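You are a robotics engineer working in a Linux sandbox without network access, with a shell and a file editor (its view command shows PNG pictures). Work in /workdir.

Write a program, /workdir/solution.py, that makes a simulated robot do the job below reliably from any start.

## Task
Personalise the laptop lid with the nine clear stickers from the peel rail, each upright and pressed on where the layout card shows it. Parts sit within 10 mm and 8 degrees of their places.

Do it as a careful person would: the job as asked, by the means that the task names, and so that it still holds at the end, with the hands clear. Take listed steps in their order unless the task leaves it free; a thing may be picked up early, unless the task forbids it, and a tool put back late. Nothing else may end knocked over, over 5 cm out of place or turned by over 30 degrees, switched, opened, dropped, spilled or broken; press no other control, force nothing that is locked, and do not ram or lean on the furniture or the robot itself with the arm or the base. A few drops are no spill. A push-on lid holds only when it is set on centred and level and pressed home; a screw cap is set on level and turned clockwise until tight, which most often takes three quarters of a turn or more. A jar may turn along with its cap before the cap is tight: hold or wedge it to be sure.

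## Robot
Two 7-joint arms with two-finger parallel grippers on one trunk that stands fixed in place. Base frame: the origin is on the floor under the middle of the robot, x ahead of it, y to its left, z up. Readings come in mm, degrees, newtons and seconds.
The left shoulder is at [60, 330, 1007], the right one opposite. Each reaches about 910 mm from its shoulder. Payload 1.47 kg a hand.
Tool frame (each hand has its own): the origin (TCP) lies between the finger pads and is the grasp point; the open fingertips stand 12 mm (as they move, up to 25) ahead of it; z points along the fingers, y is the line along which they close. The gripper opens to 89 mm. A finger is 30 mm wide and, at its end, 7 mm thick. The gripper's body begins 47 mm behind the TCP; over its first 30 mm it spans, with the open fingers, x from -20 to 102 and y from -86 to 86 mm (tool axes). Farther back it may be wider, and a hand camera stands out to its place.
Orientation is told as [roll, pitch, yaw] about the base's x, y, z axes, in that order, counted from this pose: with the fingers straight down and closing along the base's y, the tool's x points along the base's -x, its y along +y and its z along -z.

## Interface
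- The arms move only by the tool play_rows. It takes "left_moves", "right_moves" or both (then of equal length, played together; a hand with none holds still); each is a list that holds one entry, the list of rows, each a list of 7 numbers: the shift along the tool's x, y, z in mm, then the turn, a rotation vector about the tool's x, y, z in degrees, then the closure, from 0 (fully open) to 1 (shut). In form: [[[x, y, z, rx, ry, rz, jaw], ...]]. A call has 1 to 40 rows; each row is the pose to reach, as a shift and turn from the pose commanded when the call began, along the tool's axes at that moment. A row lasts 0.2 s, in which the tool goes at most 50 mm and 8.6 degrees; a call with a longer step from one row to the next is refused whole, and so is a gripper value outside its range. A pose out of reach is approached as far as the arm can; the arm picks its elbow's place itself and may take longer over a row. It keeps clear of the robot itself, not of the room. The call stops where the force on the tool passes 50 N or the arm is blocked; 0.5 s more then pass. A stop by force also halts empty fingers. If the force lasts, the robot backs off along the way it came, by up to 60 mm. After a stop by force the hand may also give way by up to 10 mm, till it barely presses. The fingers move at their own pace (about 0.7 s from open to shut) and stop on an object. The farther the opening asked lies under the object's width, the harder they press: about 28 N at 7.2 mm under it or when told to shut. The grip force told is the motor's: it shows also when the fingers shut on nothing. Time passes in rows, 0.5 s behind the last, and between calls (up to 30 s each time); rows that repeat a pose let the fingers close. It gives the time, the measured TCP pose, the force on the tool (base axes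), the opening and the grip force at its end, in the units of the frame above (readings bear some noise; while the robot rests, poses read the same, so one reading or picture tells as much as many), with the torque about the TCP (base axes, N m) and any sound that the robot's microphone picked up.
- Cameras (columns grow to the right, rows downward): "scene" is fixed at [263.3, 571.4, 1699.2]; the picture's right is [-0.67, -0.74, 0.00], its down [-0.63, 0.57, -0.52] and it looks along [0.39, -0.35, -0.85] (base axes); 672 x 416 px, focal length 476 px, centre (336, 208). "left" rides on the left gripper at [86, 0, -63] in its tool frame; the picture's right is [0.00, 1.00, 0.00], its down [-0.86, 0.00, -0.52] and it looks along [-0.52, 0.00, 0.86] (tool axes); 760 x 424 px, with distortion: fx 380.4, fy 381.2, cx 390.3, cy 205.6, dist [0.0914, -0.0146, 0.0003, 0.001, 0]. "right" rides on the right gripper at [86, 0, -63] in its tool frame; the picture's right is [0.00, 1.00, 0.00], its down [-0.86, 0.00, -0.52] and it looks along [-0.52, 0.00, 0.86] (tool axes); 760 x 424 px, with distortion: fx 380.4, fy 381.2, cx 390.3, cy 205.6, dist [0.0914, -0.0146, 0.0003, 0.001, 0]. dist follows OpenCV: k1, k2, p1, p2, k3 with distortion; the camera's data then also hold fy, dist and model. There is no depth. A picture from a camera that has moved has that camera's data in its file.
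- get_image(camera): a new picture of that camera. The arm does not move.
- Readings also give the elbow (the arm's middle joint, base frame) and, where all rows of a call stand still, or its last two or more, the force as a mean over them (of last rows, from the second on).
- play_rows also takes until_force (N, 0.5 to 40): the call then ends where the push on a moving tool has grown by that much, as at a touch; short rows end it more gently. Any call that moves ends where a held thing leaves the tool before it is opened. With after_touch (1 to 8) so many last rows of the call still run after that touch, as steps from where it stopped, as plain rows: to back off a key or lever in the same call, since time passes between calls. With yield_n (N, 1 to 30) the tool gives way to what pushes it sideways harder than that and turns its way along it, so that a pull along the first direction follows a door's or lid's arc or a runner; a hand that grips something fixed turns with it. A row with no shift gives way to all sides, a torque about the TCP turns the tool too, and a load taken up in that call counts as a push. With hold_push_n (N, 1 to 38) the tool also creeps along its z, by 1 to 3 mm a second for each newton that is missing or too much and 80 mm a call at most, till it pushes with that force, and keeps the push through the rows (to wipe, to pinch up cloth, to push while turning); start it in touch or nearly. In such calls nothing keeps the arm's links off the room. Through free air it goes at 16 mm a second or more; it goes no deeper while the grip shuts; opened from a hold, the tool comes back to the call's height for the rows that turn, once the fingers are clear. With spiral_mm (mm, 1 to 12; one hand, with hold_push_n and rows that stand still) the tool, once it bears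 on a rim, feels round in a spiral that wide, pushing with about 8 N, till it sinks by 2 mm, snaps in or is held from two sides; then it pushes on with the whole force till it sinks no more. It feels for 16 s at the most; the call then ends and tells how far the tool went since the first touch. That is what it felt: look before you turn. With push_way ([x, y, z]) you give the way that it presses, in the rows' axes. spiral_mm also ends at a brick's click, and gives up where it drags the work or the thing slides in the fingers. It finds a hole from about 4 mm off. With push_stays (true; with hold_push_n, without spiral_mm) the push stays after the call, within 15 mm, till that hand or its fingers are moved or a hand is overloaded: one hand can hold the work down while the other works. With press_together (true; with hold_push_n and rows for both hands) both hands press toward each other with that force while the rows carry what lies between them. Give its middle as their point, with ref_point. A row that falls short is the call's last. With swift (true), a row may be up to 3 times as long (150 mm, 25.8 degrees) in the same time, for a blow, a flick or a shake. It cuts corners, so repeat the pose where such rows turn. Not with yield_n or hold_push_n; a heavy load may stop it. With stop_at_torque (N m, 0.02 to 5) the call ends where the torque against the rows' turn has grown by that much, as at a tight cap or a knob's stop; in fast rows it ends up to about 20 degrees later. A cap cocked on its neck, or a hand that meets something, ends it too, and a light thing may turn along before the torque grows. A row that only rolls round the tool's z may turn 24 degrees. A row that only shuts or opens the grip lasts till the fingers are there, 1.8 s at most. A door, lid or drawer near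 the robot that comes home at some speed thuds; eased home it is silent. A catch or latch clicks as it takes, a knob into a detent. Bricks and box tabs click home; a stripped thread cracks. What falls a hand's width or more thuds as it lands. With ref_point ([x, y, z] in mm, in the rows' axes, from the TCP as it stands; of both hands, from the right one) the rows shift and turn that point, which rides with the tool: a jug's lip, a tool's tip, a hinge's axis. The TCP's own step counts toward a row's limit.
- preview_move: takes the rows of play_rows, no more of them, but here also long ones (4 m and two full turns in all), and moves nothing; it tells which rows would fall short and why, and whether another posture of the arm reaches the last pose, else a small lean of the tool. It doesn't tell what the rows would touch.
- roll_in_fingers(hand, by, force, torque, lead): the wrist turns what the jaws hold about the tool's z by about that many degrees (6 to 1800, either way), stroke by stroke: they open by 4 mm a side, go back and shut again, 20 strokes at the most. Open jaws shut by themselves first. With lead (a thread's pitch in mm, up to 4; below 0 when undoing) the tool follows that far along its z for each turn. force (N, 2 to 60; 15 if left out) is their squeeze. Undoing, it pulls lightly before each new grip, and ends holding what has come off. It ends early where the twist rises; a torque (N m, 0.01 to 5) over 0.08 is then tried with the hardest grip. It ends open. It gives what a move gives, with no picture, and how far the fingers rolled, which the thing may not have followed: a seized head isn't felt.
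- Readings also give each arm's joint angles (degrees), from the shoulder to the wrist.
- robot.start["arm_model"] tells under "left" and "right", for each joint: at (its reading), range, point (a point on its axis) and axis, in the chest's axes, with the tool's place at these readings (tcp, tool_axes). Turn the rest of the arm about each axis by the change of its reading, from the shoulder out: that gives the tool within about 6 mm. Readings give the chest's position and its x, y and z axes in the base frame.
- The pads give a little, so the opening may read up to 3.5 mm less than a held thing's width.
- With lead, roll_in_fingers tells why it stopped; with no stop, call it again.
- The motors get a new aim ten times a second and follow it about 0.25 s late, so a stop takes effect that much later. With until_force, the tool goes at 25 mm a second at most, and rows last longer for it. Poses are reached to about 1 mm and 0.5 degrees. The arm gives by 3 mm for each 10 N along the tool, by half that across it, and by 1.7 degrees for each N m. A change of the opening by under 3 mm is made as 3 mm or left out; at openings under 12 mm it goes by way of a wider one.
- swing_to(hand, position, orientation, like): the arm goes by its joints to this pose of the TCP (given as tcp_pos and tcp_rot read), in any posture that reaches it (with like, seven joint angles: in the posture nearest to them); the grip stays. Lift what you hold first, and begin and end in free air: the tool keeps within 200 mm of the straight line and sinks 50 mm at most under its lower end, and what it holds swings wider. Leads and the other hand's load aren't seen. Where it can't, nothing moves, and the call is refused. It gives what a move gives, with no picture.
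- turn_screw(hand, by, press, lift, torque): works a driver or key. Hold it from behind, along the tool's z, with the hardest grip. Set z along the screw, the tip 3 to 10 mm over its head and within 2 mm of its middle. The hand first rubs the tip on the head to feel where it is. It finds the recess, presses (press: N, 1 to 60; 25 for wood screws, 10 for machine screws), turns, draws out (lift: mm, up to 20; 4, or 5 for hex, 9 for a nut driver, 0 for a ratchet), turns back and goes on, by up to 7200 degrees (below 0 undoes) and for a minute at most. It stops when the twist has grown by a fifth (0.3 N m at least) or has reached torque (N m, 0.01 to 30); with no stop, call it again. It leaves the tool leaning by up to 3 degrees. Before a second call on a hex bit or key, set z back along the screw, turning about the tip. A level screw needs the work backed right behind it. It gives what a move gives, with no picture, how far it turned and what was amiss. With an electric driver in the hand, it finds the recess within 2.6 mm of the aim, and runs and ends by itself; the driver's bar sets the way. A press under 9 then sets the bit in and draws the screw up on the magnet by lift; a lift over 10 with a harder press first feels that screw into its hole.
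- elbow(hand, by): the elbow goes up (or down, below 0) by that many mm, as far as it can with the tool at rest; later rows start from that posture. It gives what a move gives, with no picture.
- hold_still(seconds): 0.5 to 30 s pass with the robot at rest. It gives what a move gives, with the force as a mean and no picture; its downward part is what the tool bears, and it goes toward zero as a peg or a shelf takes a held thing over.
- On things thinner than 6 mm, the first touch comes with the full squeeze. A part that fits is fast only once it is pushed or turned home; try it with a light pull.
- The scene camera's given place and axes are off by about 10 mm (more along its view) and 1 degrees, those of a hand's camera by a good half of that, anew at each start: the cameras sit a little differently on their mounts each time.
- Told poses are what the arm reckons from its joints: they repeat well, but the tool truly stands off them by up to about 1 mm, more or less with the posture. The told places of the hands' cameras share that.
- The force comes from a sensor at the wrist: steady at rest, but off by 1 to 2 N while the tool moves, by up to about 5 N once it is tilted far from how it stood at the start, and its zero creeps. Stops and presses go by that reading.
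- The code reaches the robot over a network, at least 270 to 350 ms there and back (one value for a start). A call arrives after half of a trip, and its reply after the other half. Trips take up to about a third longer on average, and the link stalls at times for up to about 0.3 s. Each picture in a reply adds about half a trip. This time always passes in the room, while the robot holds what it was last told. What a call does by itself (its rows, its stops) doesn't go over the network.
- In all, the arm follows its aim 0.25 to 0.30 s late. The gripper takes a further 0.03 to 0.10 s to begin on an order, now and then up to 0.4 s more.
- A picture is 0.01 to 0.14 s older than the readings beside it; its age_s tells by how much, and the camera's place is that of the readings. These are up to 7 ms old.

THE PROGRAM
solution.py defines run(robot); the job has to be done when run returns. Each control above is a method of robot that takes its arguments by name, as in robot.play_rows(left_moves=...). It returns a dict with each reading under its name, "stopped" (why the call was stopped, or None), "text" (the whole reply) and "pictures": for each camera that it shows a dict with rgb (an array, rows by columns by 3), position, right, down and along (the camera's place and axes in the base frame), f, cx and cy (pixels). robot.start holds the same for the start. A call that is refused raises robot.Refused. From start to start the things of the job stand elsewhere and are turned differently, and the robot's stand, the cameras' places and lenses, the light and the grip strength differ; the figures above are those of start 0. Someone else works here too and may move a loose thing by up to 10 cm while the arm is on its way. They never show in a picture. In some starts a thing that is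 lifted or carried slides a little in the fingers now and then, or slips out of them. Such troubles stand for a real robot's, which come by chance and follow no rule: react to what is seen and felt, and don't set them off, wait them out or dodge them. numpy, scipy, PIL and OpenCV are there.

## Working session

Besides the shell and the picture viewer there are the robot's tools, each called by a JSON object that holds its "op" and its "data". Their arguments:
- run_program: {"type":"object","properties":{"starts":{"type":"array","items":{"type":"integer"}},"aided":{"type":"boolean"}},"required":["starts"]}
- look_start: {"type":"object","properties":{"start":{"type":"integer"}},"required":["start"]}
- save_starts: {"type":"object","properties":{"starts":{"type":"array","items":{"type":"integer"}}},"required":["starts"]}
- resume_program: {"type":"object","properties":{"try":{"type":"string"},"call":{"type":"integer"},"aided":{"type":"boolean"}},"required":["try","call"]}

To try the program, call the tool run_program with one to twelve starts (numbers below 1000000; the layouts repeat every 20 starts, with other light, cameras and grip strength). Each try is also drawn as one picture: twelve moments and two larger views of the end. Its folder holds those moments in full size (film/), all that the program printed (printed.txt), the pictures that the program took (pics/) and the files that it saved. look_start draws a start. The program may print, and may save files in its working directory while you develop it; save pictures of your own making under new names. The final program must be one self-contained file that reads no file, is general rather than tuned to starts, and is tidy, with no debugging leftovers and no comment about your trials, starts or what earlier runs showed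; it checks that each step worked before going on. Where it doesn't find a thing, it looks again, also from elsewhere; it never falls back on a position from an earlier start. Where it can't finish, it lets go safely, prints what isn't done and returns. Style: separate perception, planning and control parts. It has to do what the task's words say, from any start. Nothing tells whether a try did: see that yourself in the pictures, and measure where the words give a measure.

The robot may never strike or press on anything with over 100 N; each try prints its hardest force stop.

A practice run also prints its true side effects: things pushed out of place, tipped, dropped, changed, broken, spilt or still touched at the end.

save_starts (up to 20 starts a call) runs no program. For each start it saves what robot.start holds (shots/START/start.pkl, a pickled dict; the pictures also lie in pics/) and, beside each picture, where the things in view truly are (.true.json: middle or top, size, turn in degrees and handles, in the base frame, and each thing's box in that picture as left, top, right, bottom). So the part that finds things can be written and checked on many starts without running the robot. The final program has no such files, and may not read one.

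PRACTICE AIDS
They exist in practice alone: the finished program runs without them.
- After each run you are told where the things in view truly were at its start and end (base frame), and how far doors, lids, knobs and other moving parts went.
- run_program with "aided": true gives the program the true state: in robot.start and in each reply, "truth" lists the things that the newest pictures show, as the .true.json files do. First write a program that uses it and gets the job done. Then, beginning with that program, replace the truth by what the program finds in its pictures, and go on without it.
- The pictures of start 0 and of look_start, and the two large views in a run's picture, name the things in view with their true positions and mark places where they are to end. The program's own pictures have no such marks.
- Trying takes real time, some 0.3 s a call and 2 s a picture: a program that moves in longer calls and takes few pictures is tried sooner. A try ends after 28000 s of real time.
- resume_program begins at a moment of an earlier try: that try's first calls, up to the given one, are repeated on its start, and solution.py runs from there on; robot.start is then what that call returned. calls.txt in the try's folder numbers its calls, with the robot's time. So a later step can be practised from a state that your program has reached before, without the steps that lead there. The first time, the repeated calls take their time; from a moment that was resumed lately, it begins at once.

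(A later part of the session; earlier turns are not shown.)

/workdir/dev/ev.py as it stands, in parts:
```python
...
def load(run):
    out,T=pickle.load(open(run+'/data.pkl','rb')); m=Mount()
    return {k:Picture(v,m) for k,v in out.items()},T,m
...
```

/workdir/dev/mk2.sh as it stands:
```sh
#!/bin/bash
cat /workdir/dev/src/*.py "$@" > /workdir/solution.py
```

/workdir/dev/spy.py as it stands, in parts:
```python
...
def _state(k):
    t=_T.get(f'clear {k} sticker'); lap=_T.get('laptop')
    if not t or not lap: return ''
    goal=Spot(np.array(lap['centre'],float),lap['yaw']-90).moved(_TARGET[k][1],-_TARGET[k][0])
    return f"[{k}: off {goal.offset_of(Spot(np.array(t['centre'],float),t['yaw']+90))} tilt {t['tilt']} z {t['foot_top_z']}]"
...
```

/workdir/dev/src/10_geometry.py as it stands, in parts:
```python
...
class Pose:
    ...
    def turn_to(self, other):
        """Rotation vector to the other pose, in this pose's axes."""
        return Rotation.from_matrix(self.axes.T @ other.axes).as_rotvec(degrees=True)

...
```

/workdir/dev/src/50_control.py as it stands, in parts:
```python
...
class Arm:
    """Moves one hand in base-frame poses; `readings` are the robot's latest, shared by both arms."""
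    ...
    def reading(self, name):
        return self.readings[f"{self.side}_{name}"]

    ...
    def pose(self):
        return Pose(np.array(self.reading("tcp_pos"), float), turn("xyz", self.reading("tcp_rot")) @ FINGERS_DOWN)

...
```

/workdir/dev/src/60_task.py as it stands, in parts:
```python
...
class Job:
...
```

```bash
cd /workdir/runs/039_start307; grep -v '^$' printed.txt | cut -c1-290 | head -90
```

```text
##   felt [708.  349.6 776.9] [708.  349.6 777.1]
## read_card call 26 t 69.7 w 0.0 89.0 
##   lid [712.9 351.8 777.1] -0.2 mount [  2.9  -2.8 -23.8  -0.6   0.1   0.4] 9
## survey_rail call 35 t 92.2 w 89.0 89.0 
##    mountain [ 601.4 -279.1  809.8] 0.7 [-2.6  0.9 -0.3]
##    letter d [598.2 -28.8 809.8] 0.7 [-1.8  1.2 -0.3]
##    letter r [598.6 -79.5 809.8] 0.7 [-2.4  0.6 -0.3]
##    letter i [ 602.3 -328.4  809.8] 0.7 [-1.7  1.7 -0.3]
##    letter e [ 599.6 -179.5  809.8] 0.7 [-2.4  0.6 -0.3]
##    fir [ 599.6 -129.5  809.8] 0.7 [-1.4  0.6 -0.3]
##    sun [597.5  20.6 809.8] 0.7 [-1.5  0.7 -0.3]
##    letter o [ 600.4 -229.   809.8] 0.7 [-2.6  1.  -0.3]
##    letter n [596.4  70.8 809.8] 0.7 [-2.6  0.8 -0.3]
##   see peel sun 0.95 [-1.7 -0.6  0. ]
## peel call 43 t 121.9 w 89.0 0.3 [sun: off [-177.2 -200.1    1. ] tilt 31 z [905.0, 932.0]]
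##   REFUSED call 45 swing_to right [   5.   -5.  -11.  141.   81.   90. -137.] it found no way there; nothing moved
## hand_over call 52 t 143.5 w 0.3 38.1 [sun: off [-334.2 -215.1 -178. ] tilt 90 z [1001.0, 1043.0]]
##   Fetch(side='right', dip=30, spin=90)
##     call 58 {} off [-44.7   0.   41.2] turn [-4.9  0.2 -0. ] F [0.1, 0.1, 0.1] T [-0.01, 0.01, 0.0] stop None J [ 10.9  43.1  -1.8  76.2   0.7  55.7 -80.9]
##     call 59 {'until_force': 12.0} off [ 0.  -0.6  1.3] turn [ 0.  -0.  -0.1] F [0.1, 0.3, 0.2] T [-0.01, 0.0, -0.01] stop None J [ 10.5  52.7  -1.9  67.8  -0.1  49.7 -80.5]
##     call 60 {'hold_push_n': 12.0} off [ 1.3 -0.8 -3.1] turn [ 0.4  0.1 -0.1] F [-6.5, 0.9, 12.1] T [0.07, 0.15, 0.03] stop None J [ 10.4  53.3  -1.8  67.7  -0.1  48.8 -80.5]
##   touch_down True down [768.  219.7 804.7] [ 1.7 -0.  -9.8] [sun: off [-7.2 -2.1  0. ] tilt 0 z [777.0, 795.0]]
##   see lay sun 0.84 [ 0.8 -3.7 -3. ]
## lay call 61 t 162.2 w 0.3 38.1 [sun: off [-7.2 -2.1  0. ] tilt 0 z [777.0, 795.0]]
## release call 65 t 170.0 w 0.0 38.1 [sun: off [ 0.8 -2.1  0. ] tilt 0 z [777.0, 778.0]]
## rub_down call 71 t 188.4 w 0.0 38.1 [sun: off [ 0.8 -2.1  0. ] tilt 0 z [777.0, 778.0]]
##   see lies_in_place sun 0.98 [ 0.8 -2.5  0. ]
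##   see peel fir 0.99 [-1.5  0.2  0. ]
## peel call 81 t 212.4 w 89.0 0.3 [fir: off [-136.4 -601.4    1. ] tilt 31 z [905.0, 932.0]]
##   REFUSED call 83 swing_to right [   5.   -5.  -11.  141.   81.   90. -137.] it found no way there; nothing moved
## hand_over call 90 t 234.8 w 0.3 38.1 [fir: off [-295.4 -466.4 -178. ] tilt 90 z [1000.0, 1042.0]]
##   Fetch(side='right', dip=30, spin=90)
##   REFUSED call 91 swing_to left [  2.  16.  -2. 103.   1.  46. -91.] it found no way there; nothing moved
##     call 97 {} off [-47.    0.2  41.5] turn [-0.2  0.1  0.1] F [0.0, 0.1, 0.0] T [0.01, -0.01, 0.0] stop None J [ -10.8   36.5   -2.8   87.2    3.6   51.7 -105.4]
##     call 98 {'until_force': 12.0} off [ 0.6 -0.1  2.7] turn [ 0.3 -0.1 -0.2] F [0.6, 0.0, 0.5] T [0.01, -0.02, -0.01] stop None J [ -10.6   49.2   -2.2   72.2    3.4   53.5 -103.9]
##     call 99 {'hold_push_n': 12.0} off [ 1.6 -0.2 -3.2] turn [ 0.5 -0.  -0.2] F [-5.7, -2.2, 11.8] T [-0.01, 0.13, -0.01] stop None J [ -10.7   49.8   -2.    72.2    3.4   52.7 -104. ]
##   touch_down True down [731.5 470.3 805. ] [  0.9  -0.  -10. ] [fir: off [-7.4 -0.4  0. ] tilt 0 z [777.0, 795.0]]
##   see lay fir 0.88 [ 1.4 -3.2 -3. ]
## lay call 100 t 252.7 w 0.3 38.1 [fir: off [-7.4 -0.4  0. ] tilt 0 z [777.0, 795.0]]
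## release call 104 t 260.5 w 0.0 38.1 [fir: off [ 1.6 -0.4  0. ] tilt 0 z [777.0, 778.0]]
## rub_down call 110 t 278.6 w 0.0 38.1 [fir: off [ 1.6 -0.4  0. ] tilt 0 z [777.0, 778.0]]
##   see lies_in_place fir 0.98 [ 1.4 -1.2  0. ]
## CRASH Traceback (most recent call last):
  File "solution.py", line 1311, in run
    try: _run(_Spy(robot))
         ~~~~^^^^^^^^^^^^^
  File "solution.py", line 1236, in run
    Job(robot).do()
    ~~~~~~~~~~~~~^^
  File "solution.py", line 1219, in do
    self.apply_all()
    ~~~~~~~~~~~~~~^^
  File "solution.py", line 1206, in apply_all
    self.apply(motif, leeway=4 + 2 * setbacks[motif])
    ~~~~~~~~~~^^^^^^^^^^^^^^^^^^^^^^^^^^^^^^^^^^^^^^^
  File "solution.py", line 1334, in _apply
    if _CNT[0]>2: raise RuntimeError('enough')
                  ^^^^^^^^^^^^^^^^^^^^^^^^^^^^
RuntimeError: enough
## END [fir: off [ 1.6 -0.4  0. ] tilt 0 z [777.0, 778.0]]
## END [sun: off [ 0.8 -2.1  0. ] tilt 0 z [777.0, 778.0]]
## END [mountain: off [ -99.  -499.1    1. ] tilt 0 z [810.0, 810.0]]
## END [letter r: off [ -16.  -541.8    1. ] tilt 0 z [810.0, 810.0]]
## END [letter i: off [ -12.  -749.5    1. ] tilt 0 z [810.0, 810.0]]
## END [letter d: off [ -16. -407.    1.] tilt 0 z [810.0, 810.0]]
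## END [letter e: off [ -14. -514.    1.] tilt 0 z [810.0, 810.0]]
## END [letter o: off [ -13.  -480.7    1. ] tilt 0 z [810.0, 810.0]]
## END [letter n: off [ -18.  -137.5    1. ] tilt 0 z [810.0, 810.0]]
```

```bash
cd /workdir/dev; cat > ../solution.py <<'EOF'
def run(robot):
    s=robot.start
    print({k:s[k] for k in s if k.startswith('left') or k in('clock','stopped')})
    print(s.get('text','')[:600])
    for t in s.get('truth',[]):
        if 'fir' in t['name']: print(t)
    r=robot.get_image(camera='left')
    for t in r.get('truth',[]):
        if 'fir' in t['name']: print(t)
    robot.get_image(camera='scene')
EOF
cat ../runs/038_start307/pics/*115*left*.json 2>/dev/null | head -c 900; ls ../runs/038_start307/pics | sed -n 30,70p | tr '\n' ' '
```

```text
043_left.png 045_left.json 045_left.png 048_left.json 048_left.png 055_left.json 055_left.png 075_left.json 075_left.png 080_left.json 080_left.png 088_left.json 088_left.png 091_left.json 091_left.png 098_left.json 098_left.png 100_left.json 100_left.png 105_left.json 105_left.png 118_left.json 118_left.png 125_left.json 125_left.png 144_left.json 144_left.png 147_left.json 147_left.png 156_left.json 156_left.png 159_left.json 159_left.png 167_left.json 167_left.png 169_left.json 169_left.png 177_left.json 177_left.png 180_left.json 180_left.png 
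```

{"op": "resume_program", "data": {"try": "038_start307", "call": 118, "aided": true}}

```text
start 307: the program ran to its end; ended at 290 s after 2 calls; force stops 0; side effects: laptop lid is still touched; cut fir is still touched; picture: runs/040_start307/film.png
truly, at the start (base frame, mm): laptop middle [695.0, 335.0, 753.0], turned 90.0 degrees; clear letter n sticker middle [599.0, 70.0, 810.0], turned -89.0 degrees; clear sun sticker middle [599.0, 20.0, 810.0], turned -89.0 degrees; clear letter d sticker middle [600.0, -30.0, 810.0], turned -89.0 degrees; clear letter r sticker middle [601.0, -80.0, 810.0], turned -89.0 degrees; clear fir sticker middle [601.0, -130.0, 810.0], turned -89.0 degrees; clear letter e sticker middle [602.0, -180.0, 810.0], turned -89.0 degrees; clear letter o sticker middle [603.0, -230.0, 810.0], turned -89.0 degrees; clear mountain sticker middle [604.0, -280.0, 810.0], turned -89.0 degrees; clear letter i sticker middle [604.0, -330.0, 810.0], turned -89.0 degrees; laptop lid middle [696.0, 335.0, 772.0], turned to -0.0 degrees (shut 0.0, open 100.0); motorbike sticker middle [716.0, 357.0, 778.0], turned -81.0 degrees; printer power button middle [876.0, 36.0, 913.0], slid to -0.0 (shut 0.0, open 2.0); printer copy button middle [894.0, 14.0, 913.0], slid to -0.0 (shut 0.0, open 2.0); sticker peel rail middle [639.0, -130.0, 775.0], turned -89.0 degrees; printer scan button middle [911.0, -8.0, 913.0], slid to -0.0 (shut 0.0, open 2.0)
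truly, at the end (base frame, mm): laptop middle [695.0, 335.0, 753.0], turned 90.0 degrees; clear letter n sticker middle [598.0, 70.0, 810.0], turned -89.0 degrees; clear sun sticker middle [764.0, 220.0, 778.0], turned -90.0 degrees; clear letter d sticker middle [600.0, -30.0, 810.0], turned -89.0 degrees; clear letter r sticker middle [601.0, -80.0, 810.0], turned -89.0 degrees; clear fir sticker middle [186.0, -854.0, 1030.0], turned 11.0 degrees; clear letter e sticker middle [602.0, -180.0, 810.0], turned -89.0 degrees; clear letter o sticker middle [603.0, -230.0, 810.0], turned -89.0 degrees; clear mountain sticker middle [604.0, -280.0, 810.0], turned -89.0 degrees; clear letter i sticker middle [604.0, -330.0, 810.0], turned -89.0 degrees; motorbike sticker middle [716.0, 357.0, 778.0], turned -81.0 degrees; laptop lid middle [696.0, 335.0, 772.0], turned to -0.0 degrees (shut 0.0, open 100.0); layout card middle [945.0, 442.0, 829.0], turned -89.0 degrees; backing paper scrap middle [911.0, 257.0, 740.0], its own corners [[863.0, 249.0, 740.0], [883.0, 227.0, 740.0], [916.0, 221.0, 740.0], [927.0, 299.0, 740.0]], 100% lying open; printer tray extension middle [944.0, 194.0, 766.0], slid to 0.0 (shut 0.0, open 82.0); printer paper flap middle [940.0, 176.0, 763.0], turned to 90.0 degrees (shut 0.0, open 90.0)
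truly, parts that move: laptop lid turns from 0 (shut) to 100 (open) degrees: -0 at the start, -0 to 0.1 on the way, -0 at the end; printer power button slides from 0 (shut) to 2 (open) mm: -0 at the start, -0 to -0 on the way, -0 at the end; printer copy button slides from 0 (shut) to 2 (open) mm: -0 at the start, -0 to -0 on the way, -0 at the end; printer scan button slides from 0 (shut) to 2 (open) mm: -0 at the start, -0 to -0 on the way, -0 at the end; printer tray extension slides from 0 (shut) to 82 (open) mm: 0 at the start, 0 to 0 on the way, 0 at the end; printer paper flap turns from 0 (shut) to 90 (open) degrees: 90 at the start, 90 to 90 on the way, 90 at the end; printer test button slides from 0 (shut) to 2 (open) mm: -0 at the start, -0 to -0 on the way, -0 at the end
{'stopped': None, 'clock': 288.6, 'left_tcp_pos': [733.3, 471.0, 800.8], 'left_tcp_rot': [-5.5, 0.0, 90.0], 'left_wrist_force': [-6.2, -1.8, 12.8], 'left_mean force': [-4.09, -1.13, 8.64], 'left_wrist_torque': [-0.04, 0.11, -0.02], 'left_width': 0.0, 'left_gripper_force': 20.5, 'left_joint angles': [-10.9, 50.0, -1.9, 72.1, 3.3, 52.6, -104.0], 'left_elbow': [312.9, 380.0, 1155.3], "left joints allow a turn about the tool's z of": [90.0, -300.0]}
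clock: 288.6
left_tcp_pos: [733.3, 471.0, 800.8]
left_tcp_rot: [-5.5, 0.0, 90.0]
left_wrist_force: [-6.2, -1.8, 12.8]
left_mean force: [-4.09, -1.13, 8.64]
left_wrist_torque: [-0.04, 0.11, -0.02]
left_width: 0.0
left_gripper_force: 20.5
left_joint angles: [-10.9, 50.0, -1.9, 72.1, 3.3, 52.6, -104.0]
left_elbow: [312.9, 380.0, 1155.3]
right_tcp_pos: [179.2, -830.3, 1070.0]
right_tcp_rot: [-0.1, 0.1, -169.8]
right_wrist_force: [0.3, -0.5, 0.2]
right_mean force: [0.31, -0.37, 0.14]
right_wrist_torque: [0.06, 0.04, 0.01]
right_width: 38.1
right_gripper_force: 0.1
right_joint angles: [-68.8, 7.2, -
{'name': 'clear fir sticker', 'centre': [186.0, -854.0, 1030.0], 'size': [38.0, 52.0, 0.0], 'yaw': 11.0, 'tilt': 111, 'foot_top_z': [1005.0, 1056.0]}
{'name': 'clear fir sticker', 'centre': [186.0, -854.0, 1030.0], 'size': [38.0, 52.0, 0.0], 'yaw': 11.0, 'tilt': 111, 'foot_top_z': [1005.0, 1056.0]}
```

```bash
cd /workdir/runs; ls 040_start307 040_start307/pics; sed -n 92,125p 040_start307/calls.txt | tr '\n' ';'; echo; sed -n 92,102p 039_start307/calls.txt | tr '\n' ';'; echo; sed -n 148,200p 038_start307/calls.txt | tr '\n' ';'; echo; for f in 038_start307/pics/*_left.json; do python3 -c "
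import json,sys
d=json.load(open('$f')); print('$f'[-13:-10],[round(x,1) for x in d['position']],[round(x,3) for x in d['along']])"; done | sed -n 14,45p
```

```text
040_start307:
calls.txt
film
film.png
pics
printed.txt
solution.py

040_start307/pics:
150_left.json
150_left.png
151_scene.json
151_scene.png
92 229.2 s play_rows;93 235.1 s play_rows;94 240.2 s swing_to;95 243.8 s swing_to;96 245.2 s play_rows;97 245.6 s get_image;98 248.6 s play_rows;99 250.0 s play_rows;100 252.4 s play_rows;101 253.9 s play_rows;102 260.3 s swing_to;103 260.7 s swing_to;104 262.2 s play_rows;105 263.8 s play_rows;106 265.3 s play_rows;107 266.8 s play_rows;108 269.0 s play_rows;109 272.7 s swing_to;110 274.7 s swing_to;111 276.7 s swing_to;112 277.0 s get_image;113 279.2 s play_rows;114 280.5 s play_rows;115 280.8 s get_image;116 282.8 s play_rows;117 286.3 s play_rows;118 288.6 s play_rows;119 288.9 s get_image;120 289.4 s get_image;
92 240.2 s swing_to;93 242.2 s swing_to;94 242.5 s get_image;95 244.7 s play_rows;96 245.0 s get_image;97 246.8 s play_rows;98 250.4 s play_rows;99 252.7 s play_rows;100 253.0 s get_image;101 255.1 s play_rows;102 257.6 s play_rows;
148 353.5 s play_rows;149 356.9 s play_rows;150 358.1 s play_rows;151 359.4 s play_rows;152 362.9 s swing_to;153 365.9 s swing_to;154 367.4 s play_rows;155 369.1 s play_rows;156 371.3 s play_rows;157 372.8 s play_rows;158 374.8 s play_rows;159 378.4 s swing_to;160 381.7 s swing_to;161 384.8 s play_rows;162 386.1 s play_rows;163 388.4 s play_rows;164 391.6 s play_rows;165 392.9 s play_rows;166 397.3 s swing_to;167 398.7 s play_rows;168 401.9 s swing_to;169 402.2 s get_image;170 410.1 s swing_to;171 410.4 s get_image;172 412.7 s swing_to;173 413.0 s get_image;174 415.1 s swing_to;175 415.4 s get_image;176 423.7 s swing_to;177 424.1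 s get_image;178 433.1 s swing_to;179 433.4 s get_image;180 435.6 s swing_to;181 435.9 s get_image;182 438.1 s swing_to;183 438.6 s get_image;184 447.0 s swing_to;185 447.3 s get_image;186 456.1 s swing_to;187 456.5 s get_image;188 459.6 s swing_to;189 459.9 s get_image;190 462.1 s swing_to;191 462.4 s get_image;192 471.5 s swing_to;193 471.9 s get_image;194 480.4 s swing_to;195 480.7 s get_image;196 482.5 s swing_to;197 482.9 s get_image;198 485.4 s swing_to;199 485.8 s get_image;200 493.0 s play_rows;
045 [439.6, -207.3, 1012.8] [0.703, -0.088, -0.706]
048 [462.7, -130.6, 987.8] [0.582, -0.573, -0.577]
055 [503.3, 268.3, 1008.4] [0.32, -0.813, -0.486]
075 [629.7, 251.8, 1001.9] [0.298, 0.512, -0.806]
080 [727.4, 138.4, 948.5] [0.15, 0.517, -0.843]
088 [630.3, 250.3, 1001.4] [0.293, 0.517, -0.804]
091 [727.7, 138.9, 949.2] [0.157, 0.516, -0.842]
098 [629.3, 251.6, 1001.4] [0.298, 0.515, -0.803]
100 [727.2, 138.7, 949.1] [0.154, 0.515, -0.843]
105 [757.7, 139.0, 855.3] [0.147, 0.516, -0.844]
118 [727.5, 138.0, 947.4] [0.149, 0.519, -0.842]
125 [505.7, 118.5, 1008.8] [0.32, -0.811, -0.49]
144 [650.2, 250.9, 1007.3] [0.223, 0.519, -0.826]
147 [696.6, 391.8, 948.7] [0.07, 0.518, -0.853]
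156 [649.8, 251.3, 1008.2] [0.221, 0.515, -0.828]
159 [696.2, 390.8, 949.7] [0.078, 0.513, -0.855]
167 [649.5, 250.5, 1008.2] [0.222, 0.519, -0.825]
169 [696.3, 389.2, 949.3] [0.08, 0.517, -0.852]
177 [649.6, 250.6, 1007.9] [0.223, 0.519, -0.825]
180 [696.4, 390.0, 950.1] [0.078, 0.515, -0.854]
208 [401.9, -117.7, 1178.5] [0.584, -0.023, -0.811]
210 [515.0, -39.6, 1010.7] [0.51, 0.088, -0.856]
212 [439.7, -207.3, 1012.7] [0.704, -0.084, -0.706]
215 [462.3, -130.4, 987.2] [0.582, -0.572, -0.579]
217 [316.0, -129.4, 1224.8] [0.688, -0.193, -0.699]
219 [515.4, -41.0, 1011.6] [0.51, 0.088, -0.856]
221 [441.0, -205.7, 1014.0] [0.701, -0.087, -0.708]
224 [463.8, -130.1, 989.2] [0.58, -0.574, -0.577]
226 [269.2, -66.0, 1256.7] [0.584, -0.025, -0.812]
228 [518.2, -43.0, 1009.9] [0.511, 0.09, -0.855]
230 [443.6, -207.5, 1013.1] [0.702, -0.085, -0.707]
233 [465.6, -130.8, 987.7] [0.581, -0.571, -0.58]
```

View /workdir/runs/040_start307/film.png

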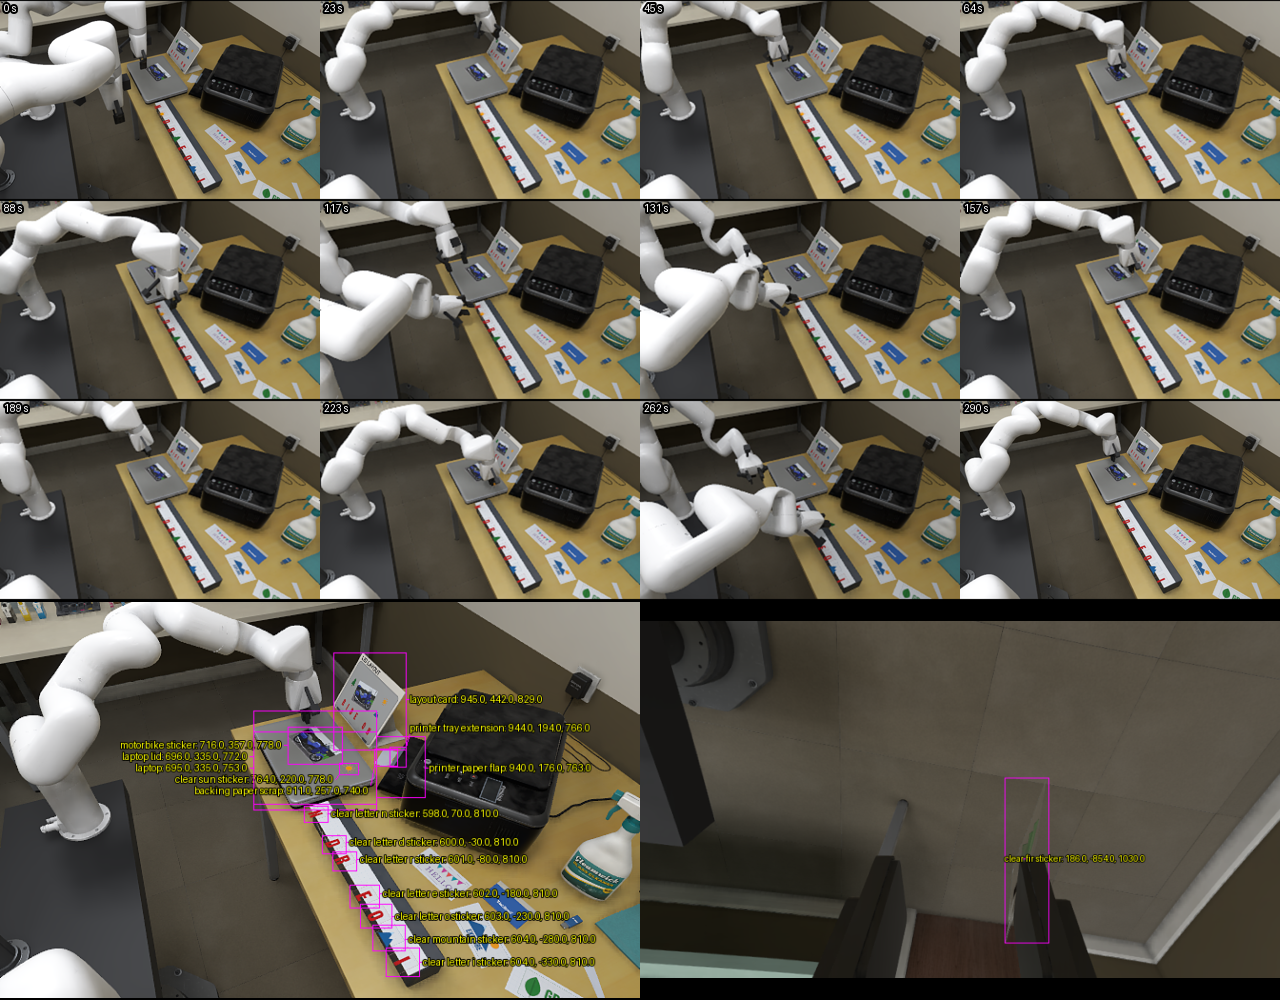

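{"op": "resume_program", "data": {"try": "038_start307", "call": 62, "aided": true}}

```text
start 307: the program ran to its end; ended at 167 s after 2 calls; force stops 0; side effects: laptop lid is still touched; cut sun is still touched; picture: runs/041_start307/film.png
truly, at the start (base frame, mm): laptop middle [695.0, 335.0, 753.0], turned 90.0 degrees; clear letter n sticker middle [599.0, 70.0, 810.0], turned -89.0 degrees; clear sun sticker middle [599.0, 20.0, 810.0], turned -89.0 degrees; clear letter d sticker middle [600.0, -30.0, 810.0], turned -89.0 degrees; clear letter r sticker middle [601.0, -80.0, 810.0], turned -89.0 degrees; clear fir sticker middle [601.0, -130.0, 810.0], turned -89.0 degrees; clear letter e sticker middle [602.0, -180.0, 810.0], turned -89.0 degrees; clear letter o sticker middle [603.0, -230.0, 810.0], turned -89.0 degrees; clear mountain sticker middle [604.0, -280.0, 810.0], turned -89.0 degrees; clear letter i sticker middle [604.0, -330.0, 810.0], turned -89.0 degrees; laptop lid middle [696.0, 335.0, 772.0], turned to -0.0 degrees (shut 0.0, open 100.0); motorbike sticker middle [716.0, 357.0, 778.0], turned -81.0 degrees; printer power button middle [876.0, 36.0, 913.0], slid to -0.0 (shut 0.0, open 2.0); printer copy button middle [894.0, 14.0, 913.0], slid to -0.0 (shut 0.0, open 2.0); sticker peel rail middle [639.0, -130.0, 775.0], turned -89.0 degrees; printer scan button middle [911.0, -8.0, 913.0], slid to -0.0 (shut 0.0, open 2.0)
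truly, at the end (base frame, mm): laptop middle [695.0, 335.0, 753.0], turned 90.0 degrees; clear letter n sticker middle [599.0, 70.0, 810.0], turned -89.0 degrees; clear sun sticker middle [759.0, 220.0, 786.0], turned -90.0 degrees; clear letter d sticker middle [600.0, -30.0, 810.0], turned -89.0 degrees; clear letter r sticker middle [601.0, -80.0, 810.0], turned -89.0 degrees; clear fir sticker middle [601.0, -130.0, 810.0], turned -89.0 degrees; clear letter e sticker middle [602.0, -180.0, 810.0], turned -89.0 degrees; clear letter o sticker middle [603.0, -230.0, 810.0], turned -89.0 degrees; clear mountain sticker middle [604.0, -280.0, 810.0], turned -89.0 degrees; clear letter i sticker middle [604.0, -330.0, 810.0], turned -89.0 degrees; laptop lid middle [696.0, 335.0, 772.0], turned to -0.0 degrees (shut 0.0, open 100.0); motorbike sticker middle [716.0, 357.0, 778.0], turned -81.0 degrees; backing paper scrap middle [911.0, 257.0, 740.0], its own corners [[863.0, 249.0, 740.0], [883.0, 227.0, 740.0], [916.0, 221.0, 740.0], [927.0, 299.0, 740.0]], 100% lying open; printer paper flap middle [940.0, 176.0, 763.0], turned to 90.0 degrees (shut 0.0, open 90.0); printer tray extension middle [944.0, 194.0, 766.0], slid to 0.0 (shut 0.0, open 82.0); printer power button middle [876.0, 36.0, 913.0], slid to -0.0 (shut 0.0, open 2.0)
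truly, parts that move: laptop lid turns from 0 (shut) to 100 (open) degrees: -0 at the start, -0 to -0 on the way, -0 at the end; printer power button slides from 0 (shut) to 2 (open) mm: -0 at the start, -0 to -0 on the way, -0 at the end; printer copy button slides from 0 (shut) to 2 (open) mm: -0 at the start, -0 to -0 on the way, -0 at the end; printer scan button slides from 0 (shut) to 2 (open) mm: -0 at the start, -0 to -0 on the way, -0 at the end; printer tray extension slides from 0 (shut) to 82 (open) mm: 0 at the start, 0 to 0 on the way, 0 at the end; printer paper flap turns from 0 (shut) to 90 (open) degrees: 90 at the start, 90 to 90 on the way, 90 at the end; printer test button slides from 0 (shut) to 2 (open) mm: -0 at the start, -0 to -0 on the way, -0 at the end
{'stopped': None, 'clock': 165.4, 'left_tcp_pos': [770.5, 219.8, 801.5], 'left_tcp_rot': [-10.4, 0.0, 89.8], 'left_wrist_force': [2.8, 1.0, 6.7], 'left_mean force': [2.77, 0.52, 5.96], 'left_wrist_torque': [0.02, -0.01, -0.07], 'left_width': 0.3, 'left_gripper_force': 23.6, 'left_joint angles': [10.4, 53.4, -1.9, 67.5, -0.3, 48.9, -80.6], 'left_elbow': [321.9, 284.0, 1140.3], "left joints allow a turn about the tool's z of": [110.0, -280.0]}
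clock: 165.4
left_tcp_pos: [770.5, 219.8, 801.5]
left_tcp_rot: [-10.4, 0.0, 89.8]
left_wrist_force: [2.8, 1.0, 6.7]
left_mean force: [2.77, 0.52, 5.96]
left_wrist_torque: [0.02, -0.01, -0.07]
left_width: 0.3
left_gripper_force: 23.6
left_joint angles: [10.4, 53.4, -1.9, 67.5, -0.3, 48.9, -80.6]
left_elbow: [321.9, 284.0, 1140.3]
right_tcp_pos: [181.3, -829.5, 1070.0]
right_tcp_rot: [0.0, 0.1, -170.0]
right_wrist_force: [0.1, -0.2, -0.2]
right_mean force: [-0.01, -0.19, -0.1]
right_wrist_torque: [0.01, 0.0, 0.01]
right_width: 38.1
right_gripper_force: 0.1
right_joint angles: [-70.7, 7.0, -6.2, 
{'name': 'clear fir sticker', 'centre': [601.0, -130.0, 810.0], 'size': [38.0, 52.0, 0.0], 'yaw': -89.0, 'tilt': 0, 'foot_top_z': [810.0, 810.0]}
{'name': 'clear fir sticker', 'centre': [601.0, -130.0, 810.0], 'size': [38.0, 52.0, 0.0], 'yaw': -89.0, 'tilt': 0, 'foot_top_z': [810.0, 810.0]}
```

```bash
cd /workdir/runs/038_start307/pics; python3 -c "
from PIL import Image
fs=['080','091','100','105','147','159','169','180']
W=Image.new('RGB',(4*400,2*330))
for i,f in enumerate(fs):
    im=Image.open(f+'_left.png').crop((190,94,590,424)); W.paste(im,((i%4)*400,(i//4)*330))
W.save('/tmp/m.png')"; cd ../..; for s in 300 301 302 303 304 305 306 307 308 309; do echo -n "$s "; awk '{printf "%s", substr($4,1,1)}' 038_start$s/calls.txt | cut -c30-260; echo; done | grep -v '^$'
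```

```text
300 sgsgsgpspgpppsgpgpppgpppppppppgppspgpppsgpgpppgpppppppppgppspgpppsgpgpppgpppppppppgppsppgpppsgppgpppgpppppppppgppspgpppsgpgpppgpppppppppgppspgppppsgpgpppgpppppppppgppspgpppsgpgpppgpppppppppgppspgpppsgpgppppgpppppppppgppspgpppsgpgpp
301 sgsgsgspspgppppsspppppssgpgpppgpppppppppppgppspgpppsgpgpppgpppppppppgppsspgppppsspppppssgppgpppgppppppppppgppspgpppsgpgpppgpppppppppgppspgpppsgpgppppgpppppppppgppspgpppsgppgpppgpppppppppgppspgpppsgpgpppgpppppppppgppsspgppppssppppps
302 sgsgsgspspgppppsspppppssgpgpppgppppppppppgppsspgppppsssspppppssgpgpppgppppppppppgppspgpppsgpgpppgpppppppppgppspgpppsgpgpppgpppppppppgppspgpppsgpgpppgpppppppppgppspgpppsgpgpppgpppppppppgppspgpppsgpgpppgpppppppppgppspgpppsgpgpppgpppp
303 sgsgsgspspgpppppssspppppppssgpgpppgppppppppppgppsspgppppsspppppssgpgpppgppppppppppgppspgpppsgpgppppgppppppppppgppspgpppsgpgpppgpppppppppgppsppgpppsgpgpppgpppppppppgppspgpppsgpgpppgpppppppppgppspgpppsgpgpppgpppppppppgppspgpppsgpgppp
304 sgsgsgspspgppppssspppppssgpgppppsgpppgpppgppppppppppgppsspgppppsspppppssgpgpppgppppppppppgppspgpppsgpgpppgpppppppppgppspgpppsgpgpppgppppppppppgppspgppppsgpgpppgpppppppppgppspgpppsgpgpppgpppppppppgppspgpppsgpgpppgpppppppppgppsspgppp
305 sgsgsgpspgpppsgpgpppgpppppppppgppsppgpppsgpgpppgpppppppppgppspgpppsgppgpppgpppppppppgppspgpppsgppgpppgpppppppppgppspgpppsgpgpppgpppppppppgppspgpppsgpgpppgpppppppppgppspgpppsgpgpppgpppppppppgppspgpppsgpgpppgpppppppppgppspgpppsgpgppp
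306 sgsgsgspspgppppsspppppsssgpgpppgppppppppppgppspgpppsgpgpppgpppppppppgppsspgppppsspppppssgpgpppgppppppppppgppspgpppsgpgpppgpppppppppgppsspgppppsspppppssgpgpppgppppppppppgppspgpppsgpgpppgpppppppppgppspgpppsgpgpppgpppppppppgppsspgpppp
307 sgsgsgspspgppppssspppppssgpppgpppppsgpgppppsgpgpppgppppppppppgppsspgppppsspppppsssgppgppppppsgppgpppppsgpgpppppsgppgppppppsspppppsspppppspsgsgsgsgsgsgsgsgsgsgsgsgsgsgsgsgpspgpppsgpppgpppgpppppppppgppspgpppsgpgpppgpppppppppgppspgppp
308 sgsgsgpspgpppsgpgpppgpppppppppgppspgpppsgpgpppgppppppppppgppspspgppppsssspppppssgpgpppgppppppppppgppspgpppsgpgppppgpppppppppgppspgpppsgpgpppgpppppppppgppsspgpppppsspppppssgpgpppgppppppppppgppspgpppsgpgpppgpppppppppgppspgpppsgppgppp
309 sgsgsgpspgpppsgpgpppgppppppppppgppspspgppppsspppppsssgpgpppgpppppppppgsgpspgpppsgpgpppgppppppppppgppspgpppsgpgpppgppppppppppgppspgpppsgpppgpppgppppppppppgppspgpppsgpgppppgppppppppppgppspgpppsgpgpppgppppppppppgppspgpppppssgpgpppgppp
```

View /tmp/m.png

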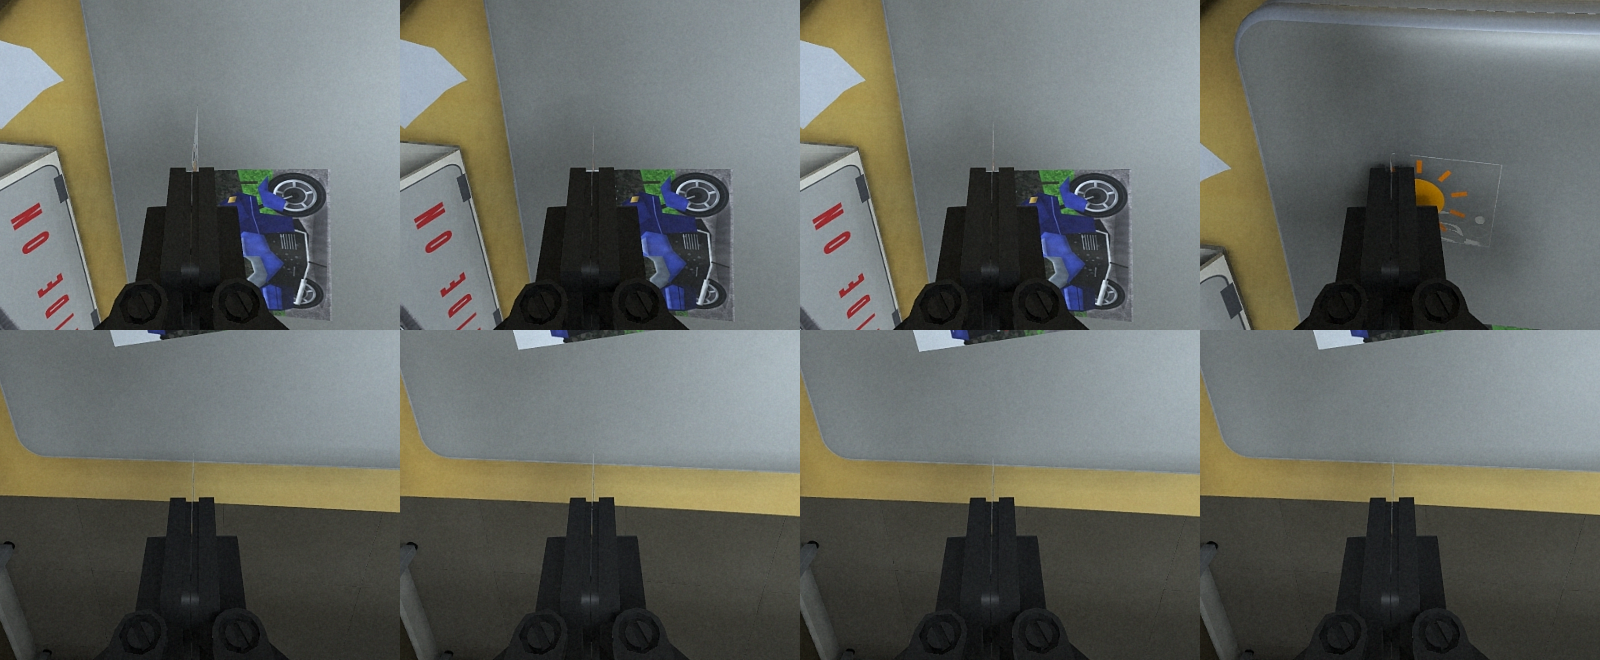

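```bash
cd /workdir/dev; cat > e21.py <<'EOF'

_fo=Arm.follow
def _follow(self,way,*a,**k):
    p0=self.pose
    _fo(self,way,*a,**k)
    d=way[-1]; who=_sys._getframe(1)
    print('##     call',_N[0],self.side,who.f_code.co_name,who.f_back.f_code.co_name,{x:y for x,y in k.items() if x!='push_way'},'off',self.pose.position-d.position,'turn',d.turn_to(self.pose),'F',self.reading('wrist_force'),'stop',self.readings['stopped'],'J',self.joints,'t',self.readings['clock'])
Arm.follow=_follow
_td=Job.touch_down
def _touch(self,way):
    r=_td(self,way)
    print('##   touch_down',r,'off',self.left.pose.position-way.down.position,way.down.turn_to(self.left.pose),_state(self._m))
    return r
Job.touch_down=_touch
EOF
cat > two.py <<'EOF'

_ap=Job.apply; _CNT=[0]
def _apply(self,*a,**k):
    _CNT[0]+=1
    if _CNT[0]>2: raise RuntimeError('enough')
    return _ap(self,*a,**k)
Job.apply=_apply
EOF
./mk2.sh spy.py e21.py two.py
```

```text
(no output)
```

{"op": "run_program", "data": {"starts": [307,304], "aided": false}}

```text
start 307: the program ran to its end; ended at 292 s after 117 calls; force stops 0; side effects: none; picture: runs/042_start307/film.png
truly, at the start (base frame, mm): laptop middle [695.0, 335.0, 753.0], turned 90.0 degrees; clear letter n sticker middle [599.0, 70.0, 810.0], turned -89.0 degrees; clear sun sticker middle [599.0, 20.0, 810.0], turned -89.0 degrees; clear letter d sticker middle [600.0, -30.0, 810.0], turned -89.0 degrees; clear letter r sticker middle [601.0, -80.0, 810.0], turned -89.0 degrees; clear fir sticker middle [601.0, -130.0, 810.0], turned -89.0 degrees; clear letter e sticker middle [602.0, -180.0, 810.0], turned -89.0 degrees; clear letter o sticker middle [603.0, -230.0, 810.0], turned -89.0 degrees; clear mountain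 sticker middle [604.0, -280.0, 810.0], turned -89.0 degrees; clear letter i sticker middle [604.0, -330.0, 810.0], turned -89.0 degrees; laptop lid middle [696.0, 335.0, 772.0], turned to -0.0 degrees (shut 0.0, open 100.0); motorbike sticker middle [716.0, 357.0, 778.0], turned -81.0 degrees; printer power button middle [876.0, 36.0, 913.0], slid to -0.0 (shut 0.0, open 2.0); printer copy button middle [894.0, 14.0, 913.0], slid to -0.0 (shut 0.0, open 2.0); sticker peel rail middle [639.0, -130.0, 775.0], turned -89.0 degrees; printer scan button middle [911.0, -8.0, 913.0], slid to -0.0 (shut 0.0, open 2.0)
truly, at the end (base frame, mm): laptop middle [695.0, 335.0, 753.0], turned 90.0 degrees; clear letter n sticker middle [598.0, 70.0, 810.0], turned -89.0 degrees; clear sun sticker middle [765.0, 218.0, 778.0], turned -90.0 degrees; clear letter d sticker middle [600.0, -30.0, 810.0], turned -89.0 degrees; clear letter r sticker middle [600.0, -80.0, 810.0], turned -89.0 degrees; clear fir sticker middle [727.0, 470.0, 778.0], turned -90.0 degrees; clear letter e sticker middle [602.0, -180.0, 810.0], turned -89.0 degrees; clear letter o sticker middle [603.0, -230.0, 810.0], turned -89.0 degrees; clear mountain sticker middle [603.0, -280.0, 810.0], turned -89.0 degrees; clear letter i sticker middle [604.0, -330.0, 810.0], turned -89.0 degrees; motorbike sticker middle [716.0, 357.0, 778.0], turned -81.0 degrees; laptop lid middle [696.0, 335.0, 772.0], turned to -0.0 degrees (shut 0.0, open 100.0); layout card middle [945.0, 442.0, 829.0], turned -89.0 degrees; backing paper scrap middle [911.0, 257.0, 740.0], its own corners [[863.0, 249.0, 740.0], [883.0, 227.0, 740.0], [916.0, 221.0, 740.0], [927.0, 299.0, 740.0]], 100% lying open; printer tray extension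 middle [944.0, 194.0, 766.0], slid to 0.0 (shut 0.0, open 82.0); printer paper flap middle [940.0, 176.0, 763.0], turned to 90.0 degrees (shut 0.0, open 90.0)
truly, parts that move: laptop lid turns from 0 (shut) to 100 (open) degrees: -0 at the start, -0 to -0 on the way, -0 at the end; printer power button slides from 0 (shut) to 2 (open) mm: -0 at the start, -0 to -0 on the way, -0 at the end; printer copy button slides from 0 (shut) to 2 (open) mm: -0 at the start, -0 to -0 on the way, -0 at the end; printer scan button slides from 0 (shut) to 2 (open) mm: -0 at the start, -0 to -0 on the way, -0 at the end; printer tray extension slides from 0 (shut) to 82 (open) mm: 0 at the start, 0 to 0 on the way, 0 at the end; printer paper flap turns from 0 (shut) to 90 (open) degrees: 90 at the start, 90 to 90 on the way, 90 at the end; printer test button slides from 0 (shut) to 2 (open) mm: -0 at the start, -0 to -0 on the way, -0 at the end

start 304: the program ran to its end; ended at 272 s after 114 calls; force stops 0; side effects: none; picture: runs/042_start304/film.png
truly, at the start (base frame, mm): laptop middle [645.0, 185.0, 753.0], turned 90.0 degrees; clear letter n sticker middle [563.0, -40.0, 810.0], turned -98.0 degrees; clear sun sticker middle [557.0, -90.0, 810.0], turned -98.0 degrees; clear letter d sticker middle [550.0, -140.0, 810.0], turned -98.0 degrees; clear letter r sticker middle [543.0, -189.0, 810.0], turned -98.0 degrees; clear fir sticker middle [537.0, -239.0, 810.0], turned -98.0 degrees; clear letter e sticker middle [530.0, -288.0, 810.0], turned -98.0 degrees; clear letter o sticker middle [524.0, -338.0, 810.0], turned -98.0 degrees; clear mountain sticker middle [517.0, -387.0, 810.0], turned -98.0 degrees; clear letter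 i sticker middle [510.0, -437.0, 810.0], turned -98.0 degrees; sticker peel rail middle [574.0, -244.0, 775.0], turned -98.0 degrees; laptop lid middle [646.0, 185.0, 772.0], turned to -0.0 degrees (shut 0.0, open 100.0); motorbike sticker middle [666.0, 207.0, 778.0], turned -81.0 degrees; backing of the hello sticker middle [772.0, -310.0, 740.0], turned -77.0 degrees; clear hello sticker middle [774.0, -319.0, 740.0], turned -77.0 degrees
truly, at the end (base frame, mm): laptop middle [645.0, 185.0, 753.0], turned 90.0 degrees; clear letter n sticker middle [563.0, -40.0, 810.0], turned -98.0 degrees; clear sun sticker middle [716.0, 70.0, 778.0], turned -90.0 degrees; clear letter d sticker middle [550.0, -139.0, 810.0], turned -98.0 degrees; clear letter r sticker middle [543.0, -189.0, 810.0], turned -98.0 degrees; clear fir sticker middle [536.0, -239.0, 810.0], turned -98.0 degrees; clear letter e sticker middle [530.0, -288.0, 810.0], turned -98.0 degrees; clear letter o sticker middle [523.0, -338.0, 810.0], turned -98.0 degrees; clear mountain sticker middle [653.0, 69.0, 778.0], turned -90.0 degrees; clear letter i sticker middle [510.0, -437.0, 810.0], turned -98.0 degrees; laptop lid middle [646.0, 185.0, 772.0], turned to -0.0 degrees (shut 0.0, open 100.0); motorbike sticker middle [666.0, 207.0, 778.0], turned -81.0 degrees; printer power button middle [826.0, -114.0, 913.0], slid to -0.0 (shut 0.0, open 2.0); printer copy button middle [844.0, -136.0, 913.0], slid to -0.0 (shut 0.0, open 2.0); backing paper scrap middle [861.0, 107.0, 740.0], its own corners [[813.0, 99.0, 740.0], [833.0, 77.0, 740.0], [866.0, 71.0, 740.0], [877.0, 149.0, 740.0]], 100% lying open; printer paper flap middle [890.0, 26.0, 763.0], turned to 90.0 degrees (shut 0.0, open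 90.0)
truly, parts that move: laptop lid turns from 0 (shut) to 100 (open) degrees: -0 at the start, -0 to -0 on the way, -0 at the end; printer tray extension slides from 0 (shut) to 82 (open) mm: 0 at the start, 0 to 0 on the way, 0 at the end; printer paper flap turns from 0 (shut) to 90 (open) degrees: 90 at the start, 90 to 90 on the way, 90 at the end; printer power button slides from 0 (shut) to 2 (open) mm: -0 at the start, -0 to -0 on the way, -0 at the end; printer copy button slides from 0 (shut) to 2 (open) mm: -0 at the start, -0 to -0 on the way, -0 at the end; printer scan button slides from 0 (shut) to 2 (open) mm: -0 at the start, -0 to -0 on the way, -0 at the end; printer test button slides from 0 (shut) to 2 (open) mm: -0 at the start, -0 to -0 on the way, -0 at the end
```

```bash
cd /workdir/runs; grep -E 'touch_down|hover_over|see lay' 042_start307/printed.txt | cut -c1-250; echo;  grep -E 'touch_down|hover_over|see lay' 042_start304/printed.txt | cut -c1-250; sed -n 50,80p 038_start304/calls.txt | tr '\n' ';'
```

```text
##     call 57 left move hover_over {} off [-0.8  0.1  1.1] turn [-0.  -0.2  0. ] F [-0.1, 0.2, 0.0] stop None J [ 10.6  39.4  -1.2  75.6  -1.3  55.2 -79.8] t 158.5
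##     call 59 left move touch_down {} off [ 0.2 -0.7 -0.3] turn [ 0.1  0.3 -0. ] F [-0.1, 0.2, -0.1] stop None J [ 11.3  43.2  -2.4  76.    1.3  55.8 -81.2] t 161.6
##     call 60 left touch_down _touch {'until_force': 12.0} off [ 0.2  0.3 -0.5] turn [-0.3 -0.  -0.1] F [-0.2, 0.1, 0.1] stop None J [ 10.8  53.1  -2.6  67.    0.6  50.4 -80.9] t 165.1
##     call 61 left press touch_down {'hold_push_n': 12.0} off [ 0.4  0.1 -4.7] turn [ 0.  -0.  -0.1] F [-7.5, 1.1, 12.3] stop None J [ 10.7  53.8  -2.5  66.6   0.5  50.1 -80.9] t 167.3
##   touch_down True off [ 0.6  0.4 -3.2] [-0.3 -0.  -0.2] 
##   see lay sun 0.83 [-0.  -2.7 -3. ]
##     call 96 left move hover_over {} off [ 0.4 -0.6  1.9] turn [ 0.1 -0.1  0.1] F [0.1, 0.2, -0.1] stop None J [ -10.    36.6   -3.7   78.5    3.8   59.9 -104.9] t 251.8
##     call 97 left move hover_over {} off [-0.7 -0.2 -0.3] turn [ 0.1 -0.1  0.1] F [0.0, -0.1, 0.0] stop None J [ -10.    36.5   -3.7   79.1    3.8   59.5 -105. ] t 253.2
##     call 99 left move touch_down {} off [-0.2 -0.3  0.1] turn [-0.2 -0.1  0.1] F [0.1, -0.1, 0.2] stop None J [ -10.4   36.4   -3.4   87.4    3.9   51.6 -105.5] t 255.4
##     call 100 left touch_down _touch {'until_force': 12.0} off [0.4 0.4 0.3] turn [ 0.  -0.1  0.1] F [1.5, 0.2, 0.8] stop None J [ -10.4   49.5   -2.7   71.6    3.7   54.  -104.3] t 259.3
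##     call 101 left press touch_down {'hold_push_n': 12.0} off [ 1.2 -0.2 -5.7] turn [ 0.1 -0.   0. ] F [-3.0, -0.1, 11.9] stop None J [ -10.4   50.2   -2.5   71.6    3.7   53.3 -104.3] t 261.5
##   touch_down True off [ 1.6  0.2 -3.4] [ 0.1 -0.1  0.1] 
##   see lay fir 0.88 [ 0.9 -2.2 -3. ]

##     call 56 left move hover_over {} off [ 0.  -1.7  1.8] turn [ 0.2  0.3 -0.1] F [0.4, 0.5, 0.6] stop None J [ 24.2  38.8  -0.9  76.2  -3.9  55.7 -64.5] t 142.9
##     call 57 left move hover_over {} off [-0.3  0.5 -1.5] turn [-0.3 -0.2 -0. ] F [0.1, 0.3, 0.4] stop None J [ 24.2  39.2  -1.   75.8  -4.1  56.3 -64.5] t 144.2
##     call 58 left move hover_over {} off [0.4 0.1 0.2] turn [0.1 0.2 0.4] F [-0.1, 0.4, 0.1] stop None J [ 24.   38.8  -0.8  76.3  -4.   55.6 -65.1] t 145.5
##     call 60 left move touch_down {} off [-0.6  0.3 -0.3] turn [-0.  -0.3 -0.1] F [0.1, 0.3, 0.2] stop None J [ 23.4  42.5   0.2  76.8  -2.9  56.3 -64.9] t 147.8
##     call 61 left touch_down _touch {'until_force': 12.0} off [-0.3  0.2  0.2] turn [ 0.   0.3 -0.2] F [0.1, 0.3, 0.3] stop None J [ 22.7  51.3  -0.5  69.7  -4.1  49.8 -65.1] t 151.3
##     call 62 left press touch_down {'hold_push_n': 12.0} off [ 0.6 -0.3 -3.5] turn [ 0.3 -0.  -0.1] F [-5.1, 2.4, 11.4] stop None J [ 22.8  51.6  -0.6  69.8  -4.2  49.1 -64.8] t 153.6
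##   touch_down True off [ 0.3 -0.1 -1.3] [ 0.3  0.3 -0.3] 
##   see lay sun 0.76 [ 0.4 -2.  -3. ]
##     call 96 left move hover_over {} off [-0.2 -0.7 -0.1] turn [-0.2 -0.  -0. ] F [0.0, 0.5, 0.4] stop None J [ 25.1  30.2   0.2  88.6  -2.6  56.9 -63.4] t 234.3
##     call 98 left move touch_down {} off [ 0.2  0.1 -0.2] turn [-0.2 -0.  -0. ] F [-0.1, 0.0, 0.6] stop None J [ 25.4  30.7   0.5  96.2  -3.1  48.8 -62.2] t 236.5
##     call 99 left touch_down _touch {'until_force': 12.0} off [0.5 0.3 1. ] turn [ 0.3  0.3 -0.1] F [0.3, 0.0, 0.6] stop None J [ 23.5  41.8   0.6  84.7  -3.   48.6 -64.2] t 240.1
##     call 100 left press touch_down {'hold_push_n': 12.0} off [ 1.3  0.  -2.7] turn [ 0.2  0.1 -0. ] F [-4.3, 1.7, 12.0] stop None J [ 23.4  42.2   0.6  84.7  -3.1  48.1 -64.2] t 242.4
##   touch_down True off [1.8 0.3 0.3] [ 0.5  0.4 -0.1] 
##   see lay mountain 0.89 [ 1.2 -4.2 -3. ]
50 136.5 s play_rows;51 137.8 s play_rows;52 140.1 s play_rows;53 143.0 s swing_to;54 147.4 s swing_to;55 147.8 s get_image;56 150.7 s play_rows;57 151.1 s get_image;58 153.1 s play_rows;59 156.7 s play_rows;60 159.9 s play_rows;61 162.0 s play_rows;62 165.3 s swing_to;63 165.7 s get_image;64 167.9 s play_rows;65 169.2 s play_rows;66 171.3 s play_rows;67 171.7 s get_image;68 173.7 s play_rows;69 177.2 s play_rows;70 179.5 s play_rows;71 179.9 s get_image;72 182.0 s play_rows;73 184.5 s play_rows;74 186.2 s play_rows;75 187.6 s play_rows;76 189.4 s play_rows;77 191.7 s play_rows;78 197.8 s play_rows;79 203.3 s play_rows;80 204.7 s play_rows;
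```

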